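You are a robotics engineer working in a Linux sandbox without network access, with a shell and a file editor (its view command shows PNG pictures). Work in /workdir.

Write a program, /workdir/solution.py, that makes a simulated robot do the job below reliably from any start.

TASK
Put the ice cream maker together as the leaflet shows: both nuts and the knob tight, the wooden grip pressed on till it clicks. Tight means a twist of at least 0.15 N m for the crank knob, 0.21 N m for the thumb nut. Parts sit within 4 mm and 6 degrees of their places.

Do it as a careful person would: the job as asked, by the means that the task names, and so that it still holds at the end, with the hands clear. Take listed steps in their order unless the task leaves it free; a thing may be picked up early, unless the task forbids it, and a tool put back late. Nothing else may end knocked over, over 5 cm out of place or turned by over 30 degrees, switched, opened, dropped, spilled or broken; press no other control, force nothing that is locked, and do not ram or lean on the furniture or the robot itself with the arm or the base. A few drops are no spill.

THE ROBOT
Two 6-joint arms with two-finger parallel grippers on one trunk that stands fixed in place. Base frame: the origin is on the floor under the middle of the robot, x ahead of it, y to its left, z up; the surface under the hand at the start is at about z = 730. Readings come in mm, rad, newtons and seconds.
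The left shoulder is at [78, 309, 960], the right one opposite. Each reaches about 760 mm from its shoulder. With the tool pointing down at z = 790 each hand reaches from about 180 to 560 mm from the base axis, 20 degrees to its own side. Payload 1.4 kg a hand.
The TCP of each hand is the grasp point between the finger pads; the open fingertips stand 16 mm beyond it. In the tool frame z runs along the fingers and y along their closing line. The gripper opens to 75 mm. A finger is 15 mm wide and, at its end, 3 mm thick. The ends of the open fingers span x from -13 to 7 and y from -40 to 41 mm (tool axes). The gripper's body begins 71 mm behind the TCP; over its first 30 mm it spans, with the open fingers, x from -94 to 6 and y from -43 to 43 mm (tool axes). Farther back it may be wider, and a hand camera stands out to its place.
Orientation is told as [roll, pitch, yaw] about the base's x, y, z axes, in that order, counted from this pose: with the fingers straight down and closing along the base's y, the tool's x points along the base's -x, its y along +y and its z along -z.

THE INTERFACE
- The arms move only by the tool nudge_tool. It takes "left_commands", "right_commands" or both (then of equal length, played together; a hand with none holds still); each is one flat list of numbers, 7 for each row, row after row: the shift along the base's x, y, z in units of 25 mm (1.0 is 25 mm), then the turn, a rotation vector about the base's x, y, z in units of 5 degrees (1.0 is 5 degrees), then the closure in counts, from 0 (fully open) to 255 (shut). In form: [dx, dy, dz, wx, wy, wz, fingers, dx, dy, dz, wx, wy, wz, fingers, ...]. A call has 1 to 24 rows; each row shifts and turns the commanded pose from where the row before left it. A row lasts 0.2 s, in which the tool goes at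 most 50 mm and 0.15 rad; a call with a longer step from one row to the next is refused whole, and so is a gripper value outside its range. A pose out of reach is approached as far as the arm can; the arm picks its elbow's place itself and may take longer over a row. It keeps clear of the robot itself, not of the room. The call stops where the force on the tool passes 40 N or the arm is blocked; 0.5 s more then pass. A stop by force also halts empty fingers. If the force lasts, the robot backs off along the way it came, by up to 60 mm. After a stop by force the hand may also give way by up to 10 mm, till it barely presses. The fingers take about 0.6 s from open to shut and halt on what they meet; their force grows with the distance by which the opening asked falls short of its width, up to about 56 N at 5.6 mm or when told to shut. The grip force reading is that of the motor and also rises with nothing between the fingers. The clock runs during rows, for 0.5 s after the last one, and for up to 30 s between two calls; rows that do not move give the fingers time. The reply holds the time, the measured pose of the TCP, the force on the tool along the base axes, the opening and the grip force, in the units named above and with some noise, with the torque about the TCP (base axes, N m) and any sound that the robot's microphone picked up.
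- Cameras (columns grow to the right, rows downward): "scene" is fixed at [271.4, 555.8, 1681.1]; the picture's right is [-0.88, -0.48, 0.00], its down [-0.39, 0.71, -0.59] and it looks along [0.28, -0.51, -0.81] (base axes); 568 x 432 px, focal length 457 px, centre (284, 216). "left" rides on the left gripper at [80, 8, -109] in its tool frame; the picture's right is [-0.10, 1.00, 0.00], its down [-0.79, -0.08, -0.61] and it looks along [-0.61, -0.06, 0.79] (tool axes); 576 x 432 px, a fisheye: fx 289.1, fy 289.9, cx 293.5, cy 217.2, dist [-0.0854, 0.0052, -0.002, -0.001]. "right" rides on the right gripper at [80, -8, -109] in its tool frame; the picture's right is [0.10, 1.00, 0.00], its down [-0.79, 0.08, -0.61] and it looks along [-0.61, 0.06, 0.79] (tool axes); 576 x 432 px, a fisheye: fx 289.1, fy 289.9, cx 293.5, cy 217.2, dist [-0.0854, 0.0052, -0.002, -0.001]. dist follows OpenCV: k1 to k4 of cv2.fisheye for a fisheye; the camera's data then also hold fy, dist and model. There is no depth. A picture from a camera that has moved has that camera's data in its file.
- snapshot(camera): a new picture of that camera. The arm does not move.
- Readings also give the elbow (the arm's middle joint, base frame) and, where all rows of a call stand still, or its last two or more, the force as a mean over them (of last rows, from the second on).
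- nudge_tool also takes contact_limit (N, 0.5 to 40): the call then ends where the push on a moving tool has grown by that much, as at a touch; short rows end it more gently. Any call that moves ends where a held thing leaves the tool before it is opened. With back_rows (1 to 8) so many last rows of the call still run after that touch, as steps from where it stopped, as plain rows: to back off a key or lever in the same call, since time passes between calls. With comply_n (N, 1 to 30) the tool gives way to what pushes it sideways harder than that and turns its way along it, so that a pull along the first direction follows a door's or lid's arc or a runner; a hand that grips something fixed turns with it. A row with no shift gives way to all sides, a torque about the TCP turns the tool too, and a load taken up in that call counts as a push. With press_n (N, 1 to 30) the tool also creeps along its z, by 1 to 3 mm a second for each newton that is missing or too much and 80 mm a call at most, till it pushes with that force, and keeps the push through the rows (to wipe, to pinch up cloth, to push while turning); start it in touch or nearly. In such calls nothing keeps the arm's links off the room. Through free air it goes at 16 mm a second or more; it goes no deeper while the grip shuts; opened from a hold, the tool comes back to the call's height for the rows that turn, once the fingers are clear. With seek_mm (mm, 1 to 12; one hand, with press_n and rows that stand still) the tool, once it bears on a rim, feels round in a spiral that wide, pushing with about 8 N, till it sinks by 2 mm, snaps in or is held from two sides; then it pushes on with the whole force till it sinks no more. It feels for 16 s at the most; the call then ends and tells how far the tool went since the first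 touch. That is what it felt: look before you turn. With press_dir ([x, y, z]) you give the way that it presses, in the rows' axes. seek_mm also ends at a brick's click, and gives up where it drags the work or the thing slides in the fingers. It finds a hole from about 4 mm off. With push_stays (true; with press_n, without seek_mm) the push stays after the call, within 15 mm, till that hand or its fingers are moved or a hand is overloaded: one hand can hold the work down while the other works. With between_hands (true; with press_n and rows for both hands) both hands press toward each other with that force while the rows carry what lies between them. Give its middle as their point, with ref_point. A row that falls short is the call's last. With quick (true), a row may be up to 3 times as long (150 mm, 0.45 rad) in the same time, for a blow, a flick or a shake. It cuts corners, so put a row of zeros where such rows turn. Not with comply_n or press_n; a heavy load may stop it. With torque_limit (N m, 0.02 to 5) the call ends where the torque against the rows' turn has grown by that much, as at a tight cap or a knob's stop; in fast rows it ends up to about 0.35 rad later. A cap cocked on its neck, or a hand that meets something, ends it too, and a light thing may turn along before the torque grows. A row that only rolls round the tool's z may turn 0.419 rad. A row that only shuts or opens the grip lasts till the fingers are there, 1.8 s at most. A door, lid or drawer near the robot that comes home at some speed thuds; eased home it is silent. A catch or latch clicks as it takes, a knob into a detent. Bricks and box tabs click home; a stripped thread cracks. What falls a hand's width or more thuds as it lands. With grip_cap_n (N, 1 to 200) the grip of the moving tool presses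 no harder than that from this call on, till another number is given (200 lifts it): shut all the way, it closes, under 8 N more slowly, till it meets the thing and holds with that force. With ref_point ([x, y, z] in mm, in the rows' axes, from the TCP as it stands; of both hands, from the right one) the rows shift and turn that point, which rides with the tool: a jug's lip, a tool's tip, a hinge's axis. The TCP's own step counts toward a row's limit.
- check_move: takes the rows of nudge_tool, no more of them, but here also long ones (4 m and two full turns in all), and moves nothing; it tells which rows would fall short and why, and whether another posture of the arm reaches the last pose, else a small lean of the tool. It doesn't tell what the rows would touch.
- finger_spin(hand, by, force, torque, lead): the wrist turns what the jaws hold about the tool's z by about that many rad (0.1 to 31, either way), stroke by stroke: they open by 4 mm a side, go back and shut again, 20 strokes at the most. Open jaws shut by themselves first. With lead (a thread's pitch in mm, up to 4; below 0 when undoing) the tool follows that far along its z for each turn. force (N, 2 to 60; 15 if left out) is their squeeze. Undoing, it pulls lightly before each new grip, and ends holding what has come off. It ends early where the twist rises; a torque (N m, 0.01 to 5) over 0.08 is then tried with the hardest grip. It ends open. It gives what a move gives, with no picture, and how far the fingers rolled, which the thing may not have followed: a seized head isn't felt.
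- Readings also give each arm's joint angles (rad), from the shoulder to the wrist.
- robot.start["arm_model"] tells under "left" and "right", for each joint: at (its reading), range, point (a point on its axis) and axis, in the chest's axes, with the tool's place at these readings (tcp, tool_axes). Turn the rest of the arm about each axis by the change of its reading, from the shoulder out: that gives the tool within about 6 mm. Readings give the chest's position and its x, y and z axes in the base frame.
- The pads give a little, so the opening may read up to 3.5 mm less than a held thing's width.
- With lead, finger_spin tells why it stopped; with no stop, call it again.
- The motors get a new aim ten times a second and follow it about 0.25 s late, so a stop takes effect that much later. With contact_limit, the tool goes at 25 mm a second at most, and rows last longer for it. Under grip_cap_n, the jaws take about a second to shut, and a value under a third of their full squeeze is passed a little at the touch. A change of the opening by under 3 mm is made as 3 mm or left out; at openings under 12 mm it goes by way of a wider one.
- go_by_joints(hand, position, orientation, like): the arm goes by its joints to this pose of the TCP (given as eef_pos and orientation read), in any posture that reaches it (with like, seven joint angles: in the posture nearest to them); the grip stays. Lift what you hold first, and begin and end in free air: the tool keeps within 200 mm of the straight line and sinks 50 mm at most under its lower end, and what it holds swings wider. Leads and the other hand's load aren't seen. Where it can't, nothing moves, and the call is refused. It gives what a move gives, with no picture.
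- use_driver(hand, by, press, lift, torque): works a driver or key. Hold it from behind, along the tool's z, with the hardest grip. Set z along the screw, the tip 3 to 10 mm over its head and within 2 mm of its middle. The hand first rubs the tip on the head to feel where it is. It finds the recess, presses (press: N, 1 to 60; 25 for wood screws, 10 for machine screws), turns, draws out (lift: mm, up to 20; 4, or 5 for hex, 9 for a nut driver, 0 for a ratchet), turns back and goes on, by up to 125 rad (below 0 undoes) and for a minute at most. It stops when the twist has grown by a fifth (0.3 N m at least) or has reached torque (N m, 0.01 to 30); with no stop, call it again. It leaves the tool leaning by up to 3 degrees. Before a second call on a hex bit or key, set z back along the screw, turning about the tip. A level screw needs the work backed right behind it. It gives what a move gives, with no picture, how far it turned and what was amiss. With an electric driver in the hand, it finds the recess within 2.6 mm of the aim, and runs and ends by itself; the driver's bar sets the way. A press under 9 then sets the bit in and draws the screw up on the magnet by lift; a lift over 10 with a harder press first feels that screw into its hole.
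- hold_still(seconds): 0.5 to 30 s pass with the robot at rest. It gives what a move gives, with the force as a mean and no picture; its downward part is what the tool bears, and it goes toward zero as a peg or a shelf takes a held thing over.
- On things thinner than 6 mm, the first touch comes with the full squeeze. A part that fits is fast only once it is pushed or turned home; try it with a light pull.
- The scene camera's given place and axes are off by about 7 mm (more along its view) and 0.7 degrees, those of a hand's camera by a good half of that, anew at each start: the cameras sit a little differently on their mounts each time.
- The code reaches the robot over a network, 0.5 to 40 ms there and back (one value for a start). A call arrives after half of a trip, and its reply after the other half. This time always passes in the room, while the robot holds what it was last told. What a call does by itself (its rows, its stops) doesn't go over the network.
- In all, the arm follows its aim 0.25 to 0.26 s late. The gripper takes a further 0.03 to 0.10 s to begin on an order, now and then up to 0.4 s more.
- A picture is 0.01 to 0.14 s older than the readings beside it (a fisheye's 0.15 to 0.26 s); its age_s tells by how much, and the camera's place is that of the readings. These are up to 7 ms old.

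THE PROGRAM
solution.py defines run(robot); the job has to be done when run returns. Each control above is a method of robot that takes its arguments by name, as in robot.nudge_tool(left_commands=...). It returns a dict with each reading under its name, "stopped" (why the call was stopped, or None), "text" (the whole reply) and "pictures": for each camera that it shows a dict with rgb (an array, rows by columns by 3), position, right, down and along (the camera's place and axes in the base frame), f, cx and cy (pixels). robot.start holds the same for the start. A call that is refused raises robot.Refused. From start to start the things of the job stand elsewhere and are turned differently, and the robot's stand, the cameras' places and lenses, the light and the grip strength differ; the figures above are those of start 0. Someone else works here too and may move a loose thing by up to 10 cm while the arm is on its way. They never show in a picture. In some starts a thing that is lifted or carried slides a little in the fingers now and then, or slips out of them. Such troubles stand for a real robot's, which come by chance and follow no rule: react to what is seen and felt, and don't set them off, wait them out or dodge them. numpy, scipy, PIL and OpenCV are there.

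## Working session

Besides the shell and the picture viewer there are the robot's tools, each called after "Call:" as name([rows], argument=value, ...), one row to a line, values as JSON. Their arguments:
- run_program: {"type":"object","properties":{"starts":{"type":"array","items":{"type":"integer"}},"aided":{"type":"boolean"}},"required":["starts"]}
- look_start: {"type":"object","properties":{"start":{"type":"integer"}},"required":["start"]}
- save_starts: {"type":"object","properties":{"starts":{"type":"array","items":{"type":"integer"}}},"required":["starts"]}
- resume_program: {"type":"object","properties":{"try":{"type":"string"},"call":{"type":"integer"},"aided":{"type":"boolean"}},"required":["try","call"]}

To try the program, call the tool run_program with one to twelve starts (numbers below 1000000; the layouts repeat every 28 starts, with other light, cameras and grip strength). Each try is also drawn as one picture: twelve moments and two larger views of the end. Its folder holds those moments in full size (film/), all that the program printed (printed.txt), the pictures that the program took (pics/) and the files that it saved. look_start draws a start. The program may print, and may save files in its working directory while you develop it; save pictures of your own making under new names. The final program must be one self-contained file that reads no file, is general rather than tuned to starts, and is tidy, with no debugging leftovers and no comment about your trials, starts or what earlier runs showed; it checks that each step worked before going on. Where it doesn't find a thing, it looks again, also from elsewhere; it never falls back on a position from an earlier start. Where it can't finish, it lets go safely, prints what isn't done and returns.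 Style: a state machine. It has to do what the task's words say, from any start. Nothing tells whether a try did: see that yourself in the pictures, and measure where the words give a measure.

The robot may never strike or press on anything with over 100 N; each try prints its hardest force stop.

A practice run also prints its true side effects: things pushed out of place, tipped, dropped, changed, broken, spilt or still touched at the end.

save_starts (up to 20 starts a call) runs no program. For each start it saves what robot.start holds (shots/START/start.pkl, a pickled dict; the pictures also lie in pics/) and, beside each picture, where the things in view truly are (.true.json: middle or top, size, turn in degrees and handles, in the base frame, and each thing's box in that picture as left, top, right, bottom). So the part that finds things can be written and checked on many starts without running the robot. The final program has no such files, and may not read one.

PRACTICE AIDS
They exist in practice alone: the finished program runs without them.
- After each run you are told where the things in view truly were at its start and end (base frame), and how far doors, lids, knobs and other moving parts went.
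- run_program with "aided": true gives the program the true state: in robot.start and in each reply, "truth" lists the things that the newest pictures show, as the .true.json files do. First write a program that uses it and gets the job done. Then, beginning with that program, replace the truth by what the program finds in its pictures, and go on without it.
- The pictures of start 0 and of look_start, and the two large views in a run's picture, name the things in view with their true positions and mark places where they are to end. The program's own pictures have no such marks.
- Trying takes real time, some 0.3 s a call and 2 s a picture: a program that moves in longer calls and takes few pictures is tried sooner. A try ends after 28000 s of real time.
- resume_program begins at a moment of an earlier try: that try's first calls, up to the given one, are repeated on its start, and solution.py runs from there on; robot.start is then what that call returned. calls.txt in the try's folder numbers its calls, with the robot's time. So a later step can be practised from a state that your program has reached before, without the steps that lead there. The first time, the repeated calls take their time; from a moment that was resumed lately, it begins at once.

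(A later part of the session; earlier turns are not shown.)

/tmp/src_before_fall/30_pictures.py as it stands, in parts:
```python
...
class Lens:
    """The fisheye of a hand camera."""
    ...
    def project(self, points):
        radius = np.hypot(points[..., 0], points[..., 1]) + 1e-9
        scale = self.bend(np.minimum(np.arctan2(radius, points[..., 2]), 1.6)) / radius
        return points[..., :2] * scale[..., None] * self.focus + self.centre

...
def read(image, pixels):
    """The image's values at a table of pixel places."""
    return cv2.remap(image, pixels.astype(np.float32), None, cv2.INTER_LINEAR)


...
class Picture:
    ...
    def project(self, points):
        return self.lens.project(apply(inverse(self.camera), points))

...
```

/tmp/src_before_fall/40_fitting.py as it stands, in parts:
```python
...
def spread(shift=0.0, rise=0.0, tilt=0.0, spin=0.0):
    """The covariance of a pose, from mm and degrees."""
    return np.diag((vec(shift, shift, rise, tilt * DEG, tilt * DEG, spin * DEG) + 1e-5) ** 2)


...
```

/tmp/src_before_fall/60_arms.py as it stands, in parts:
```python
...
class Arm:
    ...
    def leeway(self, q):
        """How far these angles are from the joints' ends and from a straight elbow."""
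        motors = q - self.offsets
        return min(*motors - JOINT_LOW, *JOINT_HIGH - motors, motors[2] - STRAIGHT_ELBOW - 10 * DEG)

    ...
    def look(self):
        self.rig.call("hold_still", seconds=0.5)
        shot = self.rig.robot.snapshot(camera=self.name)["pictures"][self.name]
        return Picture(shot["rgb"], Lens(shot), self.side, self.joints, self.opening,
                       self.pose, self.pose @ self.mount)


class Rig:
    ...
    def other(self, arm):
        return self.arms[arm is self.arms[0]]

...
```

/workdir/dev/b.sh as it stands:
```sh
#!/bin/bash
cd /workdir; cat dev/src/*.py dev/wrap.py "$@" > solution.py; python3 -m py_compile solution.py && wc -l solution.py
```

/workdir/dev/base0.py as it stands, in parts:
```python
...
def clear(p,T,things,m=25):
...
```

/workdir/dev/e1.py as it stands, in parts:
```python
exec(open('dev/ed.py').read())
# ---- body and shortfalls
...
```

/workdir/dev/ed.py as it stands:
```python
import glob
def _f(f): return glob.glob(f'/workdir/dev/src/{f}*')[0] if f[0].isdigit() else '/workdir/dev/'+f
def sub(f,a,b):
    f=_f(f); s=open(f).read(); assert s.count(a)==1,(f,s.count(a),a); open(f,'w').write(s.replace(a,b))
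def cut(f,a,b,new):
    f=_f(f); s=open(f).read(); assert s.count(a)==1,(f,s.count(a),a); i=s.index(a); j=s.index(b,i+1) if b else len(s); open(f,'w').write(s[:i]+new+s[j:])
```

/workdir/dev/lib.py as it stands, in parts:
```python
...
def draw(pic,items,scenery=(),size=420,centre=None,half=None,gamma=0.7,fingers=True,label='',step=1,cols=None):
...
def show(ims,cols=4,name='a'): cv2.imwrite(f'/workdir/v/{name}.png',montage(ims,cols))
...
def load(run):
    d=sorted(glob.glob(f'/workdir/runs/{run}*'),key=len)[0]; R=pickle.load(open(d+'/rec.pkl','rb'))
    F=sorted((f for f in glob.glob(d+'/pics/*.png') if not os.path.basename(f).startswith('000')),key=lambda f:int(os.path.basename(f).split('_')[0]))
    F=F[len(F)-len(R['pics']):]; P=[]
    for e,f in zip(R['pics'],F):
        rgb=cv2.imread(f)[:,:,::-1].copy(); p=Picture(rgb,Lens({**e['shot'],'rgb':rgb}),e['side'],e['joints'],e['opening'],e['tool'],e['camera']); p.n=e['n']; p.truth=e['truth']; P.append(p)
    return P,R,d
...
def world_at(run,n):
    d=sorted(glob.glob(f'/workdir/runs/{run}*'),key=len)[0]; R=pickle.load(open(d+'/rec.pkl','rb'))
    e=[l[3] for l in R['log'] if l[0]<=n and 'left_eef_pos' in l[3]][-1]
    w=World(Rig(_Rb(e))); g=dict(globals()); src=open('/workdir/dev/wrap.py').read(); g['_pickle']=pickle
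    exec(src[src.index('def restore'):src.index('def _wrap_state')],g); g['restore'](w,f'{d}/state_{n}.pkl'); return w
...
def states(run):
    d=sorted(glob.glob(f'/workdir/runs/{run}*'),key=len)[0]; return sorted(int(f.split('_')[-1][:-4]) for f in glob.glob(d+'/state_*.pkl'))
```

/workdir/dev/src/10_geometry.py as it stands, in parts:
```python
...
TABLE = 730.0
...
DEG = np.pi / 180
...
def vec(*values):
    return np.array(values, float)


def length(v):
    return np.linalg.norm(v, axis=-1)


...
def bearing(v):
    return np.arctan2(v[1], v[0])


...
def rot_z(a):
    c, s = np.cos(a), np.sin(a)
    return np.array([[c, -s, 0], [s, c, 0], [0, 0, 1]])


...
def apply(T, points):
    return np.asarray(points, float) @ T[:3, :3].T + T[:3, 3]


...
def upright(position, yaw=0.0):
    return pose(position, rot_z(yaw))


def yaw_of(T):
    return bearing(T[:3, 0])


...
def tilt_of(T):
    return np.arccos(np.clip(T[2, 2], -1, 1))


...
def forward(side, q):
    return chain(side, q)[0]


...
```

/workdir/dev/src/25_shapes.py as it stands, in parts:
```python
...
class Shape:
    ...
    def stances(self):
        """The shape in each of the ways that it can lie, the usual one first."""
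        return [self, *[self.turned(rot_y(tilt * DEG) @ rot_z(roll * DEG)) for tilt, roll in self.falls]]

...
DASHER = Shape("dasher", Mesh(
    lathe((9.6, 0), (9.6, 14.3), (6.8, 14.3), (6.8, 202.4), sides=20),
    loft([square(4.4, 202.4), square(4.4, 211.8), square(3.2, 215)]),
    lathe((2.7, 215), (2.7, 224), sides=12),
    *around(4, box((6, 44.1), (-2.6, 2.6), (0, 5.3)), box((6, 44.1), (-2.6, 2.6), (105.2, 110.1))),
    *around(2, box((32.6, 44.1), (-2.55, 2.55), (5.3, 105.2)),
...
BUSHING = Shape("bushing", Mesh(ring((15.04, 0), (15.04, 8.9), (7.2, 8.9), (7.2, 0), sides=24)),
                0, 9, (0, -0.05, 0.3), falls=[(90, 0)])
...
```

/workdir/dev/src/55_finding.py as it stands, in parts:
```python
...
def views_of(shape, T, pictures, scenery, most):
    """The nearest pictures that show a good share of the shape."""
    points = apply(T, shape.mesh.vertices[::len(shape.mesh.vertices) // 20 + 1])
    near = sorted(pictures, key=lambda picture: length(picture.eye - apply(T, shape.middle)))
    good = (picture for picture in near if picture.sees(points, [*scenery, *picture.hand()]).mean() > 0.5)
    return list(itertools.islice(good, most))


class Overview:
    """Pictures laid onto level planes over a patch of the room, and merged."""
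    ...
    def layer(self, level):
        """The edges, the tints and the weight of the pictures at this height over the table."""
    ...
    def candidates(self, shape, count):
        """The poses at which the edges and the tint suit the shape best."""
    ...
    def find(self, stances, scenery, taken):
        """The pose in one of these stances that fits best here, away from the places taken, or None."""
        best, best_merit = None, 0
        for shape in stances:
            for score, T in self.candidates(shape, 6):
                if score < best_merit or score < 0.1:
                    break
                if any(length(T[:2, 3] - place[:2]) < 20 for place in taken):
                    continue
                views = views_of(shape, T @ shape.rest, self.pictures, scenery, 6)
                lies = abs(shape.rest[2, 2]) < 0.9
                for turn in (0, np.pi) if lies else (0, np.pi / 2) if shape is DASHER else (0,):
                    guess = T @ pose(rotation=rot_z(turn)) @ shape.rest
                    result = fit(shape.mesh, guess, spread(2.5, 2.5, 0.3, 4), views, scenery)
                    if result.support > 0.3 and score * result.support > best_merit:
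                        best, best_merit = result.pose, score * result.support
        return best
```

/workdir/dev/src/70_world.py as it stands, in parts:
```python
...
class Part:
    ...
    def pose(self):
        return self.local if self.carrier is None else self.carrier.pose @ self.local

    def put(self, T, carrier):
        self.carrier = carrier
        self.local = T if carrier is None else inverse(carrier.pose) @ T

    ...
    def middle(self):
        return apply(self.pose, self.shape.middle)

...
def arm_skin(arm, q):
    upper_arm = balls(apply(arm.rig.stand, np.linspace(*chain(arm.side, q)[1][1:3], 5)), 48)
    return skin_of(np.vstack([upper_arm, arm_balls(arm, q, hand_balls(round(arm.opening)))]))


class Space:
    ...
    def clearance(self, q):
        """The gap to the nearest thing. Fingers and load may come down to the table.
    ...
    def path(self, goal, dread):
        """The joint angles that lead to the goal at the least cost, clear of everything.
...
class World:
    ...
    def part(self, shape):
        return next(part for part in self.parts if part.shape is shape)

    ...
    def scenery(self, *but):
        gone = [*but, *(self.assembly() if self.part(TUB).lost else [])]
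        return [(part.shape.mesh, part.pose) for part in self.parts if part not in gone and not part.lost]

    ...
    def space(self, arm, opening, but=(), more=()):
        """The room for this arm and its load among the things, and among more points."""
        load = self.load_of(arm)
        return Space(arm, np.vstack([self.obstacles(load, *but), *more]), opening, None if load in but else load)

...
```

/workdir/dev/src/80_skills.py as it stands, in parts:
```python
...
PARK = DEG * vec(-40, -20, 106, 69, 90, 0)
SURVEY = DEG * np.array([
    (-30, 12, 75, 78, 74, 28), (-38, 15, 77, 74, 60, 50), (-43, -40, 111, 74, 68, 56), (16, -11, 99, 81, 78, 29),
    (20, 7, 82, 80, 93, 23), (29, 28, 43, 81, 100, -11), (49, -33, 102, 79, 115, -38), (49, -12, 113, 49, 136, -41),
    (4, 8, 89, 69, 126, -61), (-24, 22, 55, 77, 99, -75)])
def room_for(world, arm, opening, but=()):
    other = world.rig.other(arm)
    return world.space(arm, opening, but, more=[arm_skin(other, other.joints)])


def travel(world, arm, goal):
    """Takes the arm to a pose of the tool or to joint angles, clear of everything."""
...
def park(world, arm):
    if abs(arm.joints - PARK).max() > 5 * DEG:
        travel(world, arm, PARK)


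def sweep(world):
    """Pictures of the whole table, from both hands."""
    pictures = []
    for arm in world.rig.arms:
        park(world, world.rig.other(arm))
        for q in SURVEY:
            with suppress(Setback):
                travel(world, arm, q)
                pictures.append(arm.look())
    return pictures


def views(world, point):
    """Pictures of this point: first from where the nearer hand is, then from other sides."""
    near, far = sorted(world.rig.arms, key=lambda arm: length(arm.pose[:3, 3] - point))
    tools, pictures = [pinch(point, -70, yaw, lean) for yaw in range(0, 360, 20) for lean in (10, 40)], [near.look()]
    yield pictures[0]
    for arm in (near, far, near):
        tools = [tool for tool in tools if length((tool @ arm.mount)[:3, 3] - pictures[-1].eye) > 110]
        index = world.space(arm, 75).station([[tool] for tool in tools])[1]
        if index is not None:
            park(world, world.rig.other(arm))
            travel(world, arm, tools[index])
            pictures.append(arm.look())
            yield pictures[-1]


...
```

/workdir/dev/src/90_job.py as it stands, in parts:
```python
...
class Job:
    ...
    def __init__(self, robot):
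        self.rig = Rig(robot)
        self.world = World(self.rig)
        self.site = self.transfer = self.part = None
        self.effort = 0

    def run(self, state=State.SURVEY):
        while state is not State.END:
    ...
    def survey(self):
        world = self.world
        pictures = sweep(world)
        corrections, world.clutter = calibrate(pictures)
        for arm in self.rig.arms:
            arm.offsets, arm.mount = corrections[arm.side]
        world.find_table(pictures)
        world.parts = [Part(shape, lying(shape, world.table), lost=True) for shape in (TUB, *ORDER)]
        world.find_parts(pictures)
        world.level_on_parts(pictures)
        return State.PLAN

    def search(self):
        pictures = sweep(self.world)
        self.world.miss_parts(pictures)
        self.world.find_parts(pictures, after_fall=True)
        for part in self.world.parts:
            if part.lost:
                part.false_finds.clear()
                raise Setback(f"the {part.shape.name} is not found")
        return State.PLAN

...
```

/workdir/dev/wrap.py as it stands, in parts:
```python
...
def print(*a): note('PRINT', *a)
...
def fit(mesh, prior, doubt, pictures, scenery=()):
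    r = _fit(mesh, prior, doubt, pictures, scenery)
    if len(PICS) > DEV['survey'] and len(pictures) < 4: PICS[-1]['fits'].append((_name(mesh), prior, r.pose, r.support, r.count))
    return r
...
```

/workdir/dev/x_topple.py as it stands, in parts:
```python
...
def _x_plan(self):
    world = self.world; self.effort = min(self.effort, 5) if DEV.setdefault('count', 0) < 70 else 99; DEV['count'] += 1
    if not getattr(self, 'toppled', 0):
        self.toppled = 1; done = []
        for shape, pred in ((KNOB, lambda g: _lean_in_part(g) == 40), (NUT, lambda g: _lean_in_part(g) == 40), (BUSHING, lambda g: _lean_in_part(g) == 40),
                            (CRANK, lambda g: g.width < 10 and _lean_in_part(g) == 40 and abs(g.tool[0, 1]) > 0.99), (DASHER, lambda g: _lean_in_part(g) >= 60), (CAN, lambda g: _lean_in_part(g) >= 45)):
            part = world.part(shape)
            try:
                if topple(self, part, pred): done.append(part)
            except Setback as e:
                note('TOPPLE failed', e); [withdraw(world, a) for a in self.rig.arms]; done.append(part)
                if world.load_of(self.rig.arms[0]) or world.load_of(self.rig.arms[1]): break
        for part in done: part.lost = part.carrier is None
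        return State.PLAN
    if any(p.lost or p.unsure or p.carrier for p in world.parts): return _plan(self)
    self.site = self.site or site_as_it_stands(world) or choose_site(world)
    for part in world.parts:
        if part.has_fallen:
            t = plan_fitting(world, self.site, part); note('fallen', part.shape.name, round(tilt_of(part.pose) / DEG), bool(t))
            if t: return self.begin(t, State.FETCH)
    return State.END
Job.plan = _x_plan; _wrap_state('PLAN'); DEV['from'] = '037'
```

```bash
cd /workdir && cat >> dev/lib.py <<'E'
def load_range(run,lo,hi):
    d=sorted(glob.glob(f'/workdir/runs/{run}*'),key=len)[0]; R=pickle.load(open(d+'/rec.pkl','rb'))
    F=sorted((f for f in glob.glob(d+'/pics/*.png') if not os.path.basename(f).startswith('000')),key=lambda f:int(os.path.basename(f).split('_')[0]))
    F=F[len(F)-len(R['pics']):]; P=[]
    for e,f in zip(R['pics'],F):
        if not lo<=e['n']<=hi: continue
        rgb=cv2.imread(f)[:,:,::-1].copy(); p=Picture(rgb,Lens({**e['shot'],'rgb':rgb}),e['side'],e['joints'],e['opening'],e['tool'],e['camera']); p.n=e['n']; p.truth=e['truth']; p.e=e; P.append(p)
    return P
E
python3 - <<'E'
import pickle,glob,os
d='/workdir/runs/042_start1'
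R=pickle.load(open(d+'/rec.pkl','rb'))
F=sorted((f for f in glob.glob(d+'/pics/*.png') if not os.path.basename(f).startswith('000')),key=lambda f:int(os.path.basename(f).split('_')[0]))
F=F[len(F)-len(R['pics']):]
for e,f in zip(R['pics'],F):
    if e['n']>300:
        for g in glob.glob(f[:-4]+'.*'): os.remove(g)
R['pics']=[e for e in R['pics'] if e['n']<=300]; R['log']=[l for l in R['log'] if l[0]<=300]; pickle.dump(R,open(d+'/rec.pkl','wb'))
for f in glob.glob(d+'/state_*.pkl'):
    if int(f.split('_')[-1][:-4])>300: os.remove(f)
E
cat > dev/p5.py <<'E'
exec(open('/workdir/dev/lib.py').read())
P=load_range('042_start1',164,224); w=world_at('042_start1',227); print(len(P))
c=vec(363,-236); ov=Overview(P,w.scenery(),(100,-750),(950,850)); st=BUSHING.stances[1]
for s in BUSHING.stances:
  for score,T in ov.candidates(s,6):
    V=views_of(s,T@s.rest,P,w.scenery(),6); r=fit(s.mesh,T@s.rest,spread(2.5,2.5,0.3,4),V,w.scenery()); print('%.2f'%score,T[:2,3],round(yaw_of(T)/DEG),'%.2f'%r.support,r.count)
g,t=ov.layer(15); i=np.int32((c-ov.low)/2); print(t[i[1]-3:i[1]+4,i[0]-3:i[0]+4].mean((0,1)))
T=upright((*c,TABLE),31*DEG)@st.rest; V=views_of(st,T,P,w.scenery(),6)
r=max((fit(st.mesh,upright((*c,TABLE),a*DEG)@st.rest,spread(4,2.5,0.3,8),V,w.scenery()) for a in range(0,180,20)),key=lambda r:r.support); print(r.support,apply(r.pose,st.middle),bearing(r.pose[:3,2])/DEG)
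crop=lambda a:cv2.resize(np.uint8(np.clip(a,0,255))[i[1]-25:i[1]+25,i[0]-25:i[0]+25],(240,240))
show([draw(p,[],size=240,centre=p.project(apply(r.pose,st.middle)),half=28) for p in V]+[crop(np.dstack([length(g)*255]*3)),crop(128+128*t)],4)
E
python3 dev/p5.py
```

```text
20
0.29 [ 334. -152.] 0 0.19 130
0.22 [460. -88.] 0 0.18 151
0.21 [328. 508.] 0 0.13 171
0.20 [316. -62.] 0 0.16 162
0.20 [ 354. -250.] 0 0.11 301
0.19 [ 364. -234.] 0 0.13 318
0.50 [380. 504.] -2 0.20 177
0.49 [440. 374.] -74 0.26 151
0.49 [382. 486.] -174 0.21 181
0.49 [382. 464.] -2 0.17 185
0.49 [460. 380.] -59 0.28 93
0.48 [382. 444.] -2 0.08 225
[-0.01 -0.04  0.01]
0.5080777073279018 [ 361.73 -237.66  744.77] 120.90440957796196
```

View /workdir/v/a.png

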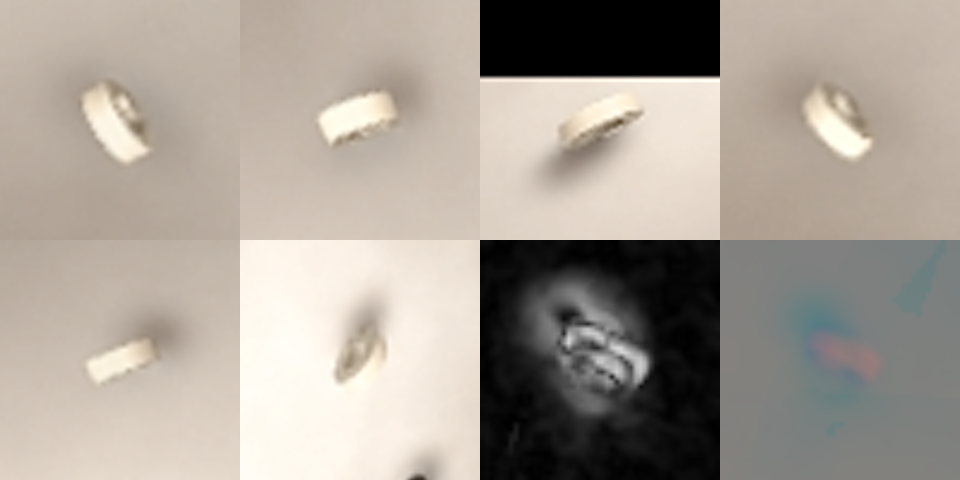

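```bash
cd /workdir && cat > dev/p5.py <<'E'
exec(open('/workdir/dev/lib.py').read())
P=load_range('042_start1',164,224); w=world_at('042_start1',227); w.part(BUSHING).put(upright((361.7,-237.7,TABLE),121*DEG)@BUSHING.stances[1].rest,None); w.part(BUSHING).lost=False
for p in [p for p in w.parts if p.has_fallen]:
    sc=w.scenery(p); ov=Overview(P,sc,(100,-750),(950,850))
    for s in p.shape.stances:
        t0=time.time(); out=[]
        for k,(score,T) in enumerate(ov.candidates(s,25)):
            V=views_of(s,T@s.rest,P,sc,6); r=max((fit(s.mesh,T@upright((0,0,0),a)@s.rest,spread(2.5,2.5,0.3,10 if s.period else 0),V,sc) for a in (0,np.pi)),key=lambda r:r.support)
            good=length(apply(r.pose,s.middle)[:2]-p.middle[:2])<15
            if good or r.support>0.3: out.append(f'{"*" if good else ""}{k}:{score:.2f}/{r.support:.2f}')
        print(p.shape.name,round(tilt_of(s.rest)/DEG),'%.0fs'%(time.time()-t0),*out,flush=True)
E
python3 dev/p5.py
```

```text
can 0 10s
can 90 18s *0:0.42/0.65 *5:0.30/0.44 *6:0.28/0.65 13:0.24/0.33 *23:0.21/0.21
dasher 0 17s
dasher 90 27s *0:0.50/0.49 *1:0.43/0.49 *2:0.38/0.50 *3:0.37/0.29 *4:0.37/0.28 *6:0.34/0.48 *7:0.33/0.50 *8:0.33/0.35 9:0.31/0.31 *12:0.28/0.49 *18:0.26/0.24 *21:0.26/0.20
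dasher 90 26s *0:0.47/0.31 *1:0.47/0.37 *2:0.41/0.29 *3:0.37/0.26 *4:0.35/0.34 5:0.34/0.44 *6:0.34/0.34 *8:0.31/0.27 9:0.31/0.44 *10:0.30/0.36 *12:0.28/0.26 14:0.27/0.44 *15:0.27/0.26 19:0.26/0.43
thumb nut 0 4s *0:0.14/0.17
thumb nut 90 5s *0:0.31/0.40 2:0.10/0.38 3:0.09/0.39 5:0.08/0.33 8:0.08/0.34 10:0.08/0.32 13:0.08/0.32 14:0.07/0.35
thumb nut 180 4s *0:0.14/0.20
bushing 0 5s *4:0.20/0.12 *5:0.19/0.13
bushing 90 6s 8:0.45/0.34 *9:0.44/0.54 14:0.39/0.40 22:0.34/0.34
knob 0 4s *0:0.55/0.43 *15:0.10/0.18
knob 90 5s *0:0.56/0.72 *11:0.13/0.17
knob 128 5s *0:0.56/0.39
knob 180 4s *0:0.55/0.42
```

```bash
cd /workdir && python3 - <<'E'
exec(open('dev/ed.py').read())
cut('55','        for shape in stances:',None,'''        for shape in stances:
            usual, lies = shape is stances[0], abs(shape.rest[2, 2]) < 0.9
            for score, T in self.candidates(shape, 6 if usual else 20):
                if score < best_merit or score < 0.1:
                    break
                if any(length(T[:2, 3] - place[:2]) < 20 for place in taken):
                    continue
                views = views_of(shape, T @ shape.rest, self.pictures, scenery, 6)
                for turn in (0, np.pi) if lies else (0, np.pi / 2) if shape is DASHER else (0,):
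                    guess = T @ pose(rotation=rot_z(turn)) @ shape.rest
                    result = fit(shape.mesh, guess, spread(2.5, 2.5, 0.3, 4 if usual else 10), views, scenery)
                    if result.support > 0.3 and score * result.support > best_merit:
                        best, best_merit = result.pose, score * result.support
        return best
''')
cut('80','def sweep(world):','def views(','''def sweep(world, repeat):
    """Pictures of the whole table, from both hands. Each repeat takes them from other places."""
    pictures = []
    for arm in world.rig.arms:
        park(world, world.rig.other(arm))
        for q in SURVEY + np.sin(2.4 * repeat) * DEG * vec(12, 0, 0, 0, -8, 25):
            if arm.leeway(q) > 0 and room_for(world, arm, 75).clearance(q) > 10:
                with suppress(Setback):
                    travel(world, arm, q)
                    pictures.append(arm.look())
    return pictures


''')
sub('90','        self.effort = 0\n\n','        self.effort = self.vain_sweeps = 0\n\n')
sub('90','''        pictures = sweep(world)
''','''        pictures = sweep(world, int(self.effort))
''')
sub('90','pictures = sweep(self.world)','pictures = sweep(self.world, self.vain_sweeps)')
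sub('90','''                part.false_finds.clear()
''','''                part.false_finds.clear()
                self.vain_sweeps += 1
''')
sub('x_topple.py',"self.effort = min(self.effort, 5) if DEV.setdefault('count', 0) < 70 else 99; DEV['count'] += 1","self.effort = min(self.effort, 5) if DEV.setdefault('count', 0) < 36 and self.vain_sweeps < 2 else 99; DEV['count'] += 1")
sub('x_topple.py',"DEV['from'] = '037'","DEV['from'] = '042'")
E
cat > dev/p6.py <<'E'
exec(open('/workdir/dev/lib.py').read())
for run,n in (('042_start1',227),('037_start3',states('037_start3')[-3])):
  w=world_at(run,n)
  for arm in w.rig.arms:
    o=w.rig.other(arm); sp=w.space(arm,75,more=[arm_skin(o,PARK)])
    for r in range(3): print(arm.name,r,[(round(arm.leeway(q)/DEG),round(sp.clearance(q))) for q in SURVEY+np.sin(2.4*r)*DEG*vec(12,0,0,0,-8,25)])
print([round(forward(1,q)[2,3]) for q in SURVEY])
E
python3 dev/p6.py; bash dev/b.sh dev/x_topple.py
```

```text
left 0 [(7, 32), (11, 32), (11, 32), (4, 32), (5, 32), (4, 32), (6, 32), (36, 32), (16, 32), (8, 32)]
left 1 [(7, 32), (11, 32), (11, 32), (4, 32), (5, 32), (4, 32), (6, 32), (36, 32), (16, 32), (8, 32)]
left 2 [(7, 32), (11, 32), (11, 32), (4, 32), (5, 32), (4, 32), (6, 32), (34, 32), (16, 32), (8, 32)]
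right 0 [(11, 32), (15, 32), (15, 32), (8, 32), (9, 32), (8, 32), (10, 32), (37, 32), (20, 32), (12, 32)]
right 1 [(11, 32), (15, 32), (15, 32), (8, 32), (9, 32), (8, 32), (10, 32), (37, 32), (20, 32), (12, 32)]
right 2 [(11, 32), (15, 32), (15, 32), (8, 32), (9, 32), (8, 32), (10, 32), (37, 32), (20, 32), (12, 32)]
left 0 [(9, 32), (13, 32), (13, 32), (6, 32), (7, 10), (6, 32), (8, 32), (37, 24), (18, 32), (10, 32)]
left 1 [(9, 32), (13, 32), (13, 32), (6, 32), (7, 32), (6, 32), (8, 32), (37, 32), (18, 32), (10, 32)]
left 2 [(9, 32), (13, 32), (13, 32), (6, 32), (7, 26), (6, 32), (8, 32), (34, 32), (18, 32), (10, 32)]
right 0 [(12, 32), (16, 32), (16, 32), (9, 32), (10, 32), (9, 32), (11, 32), (38, 32), (21, 32), (13, 32)]
right 1 [(12, 32), (16, 32), (16, 32), (9, 32), (10, 32), (9, 32), (11, 32), (38, 32), (21, 32), (13, 32)]
right 2 [(12, 32), (16, 32), (16, 32), (9, 32), (10, 32), (9, 32), (11, 32), (34, 32), (21, 32), (13, 32)]
[1061, 1064, 1109, 1052, 1042, 1101, 1126, 1068, 1066, 1105]
2646 solution.py
```

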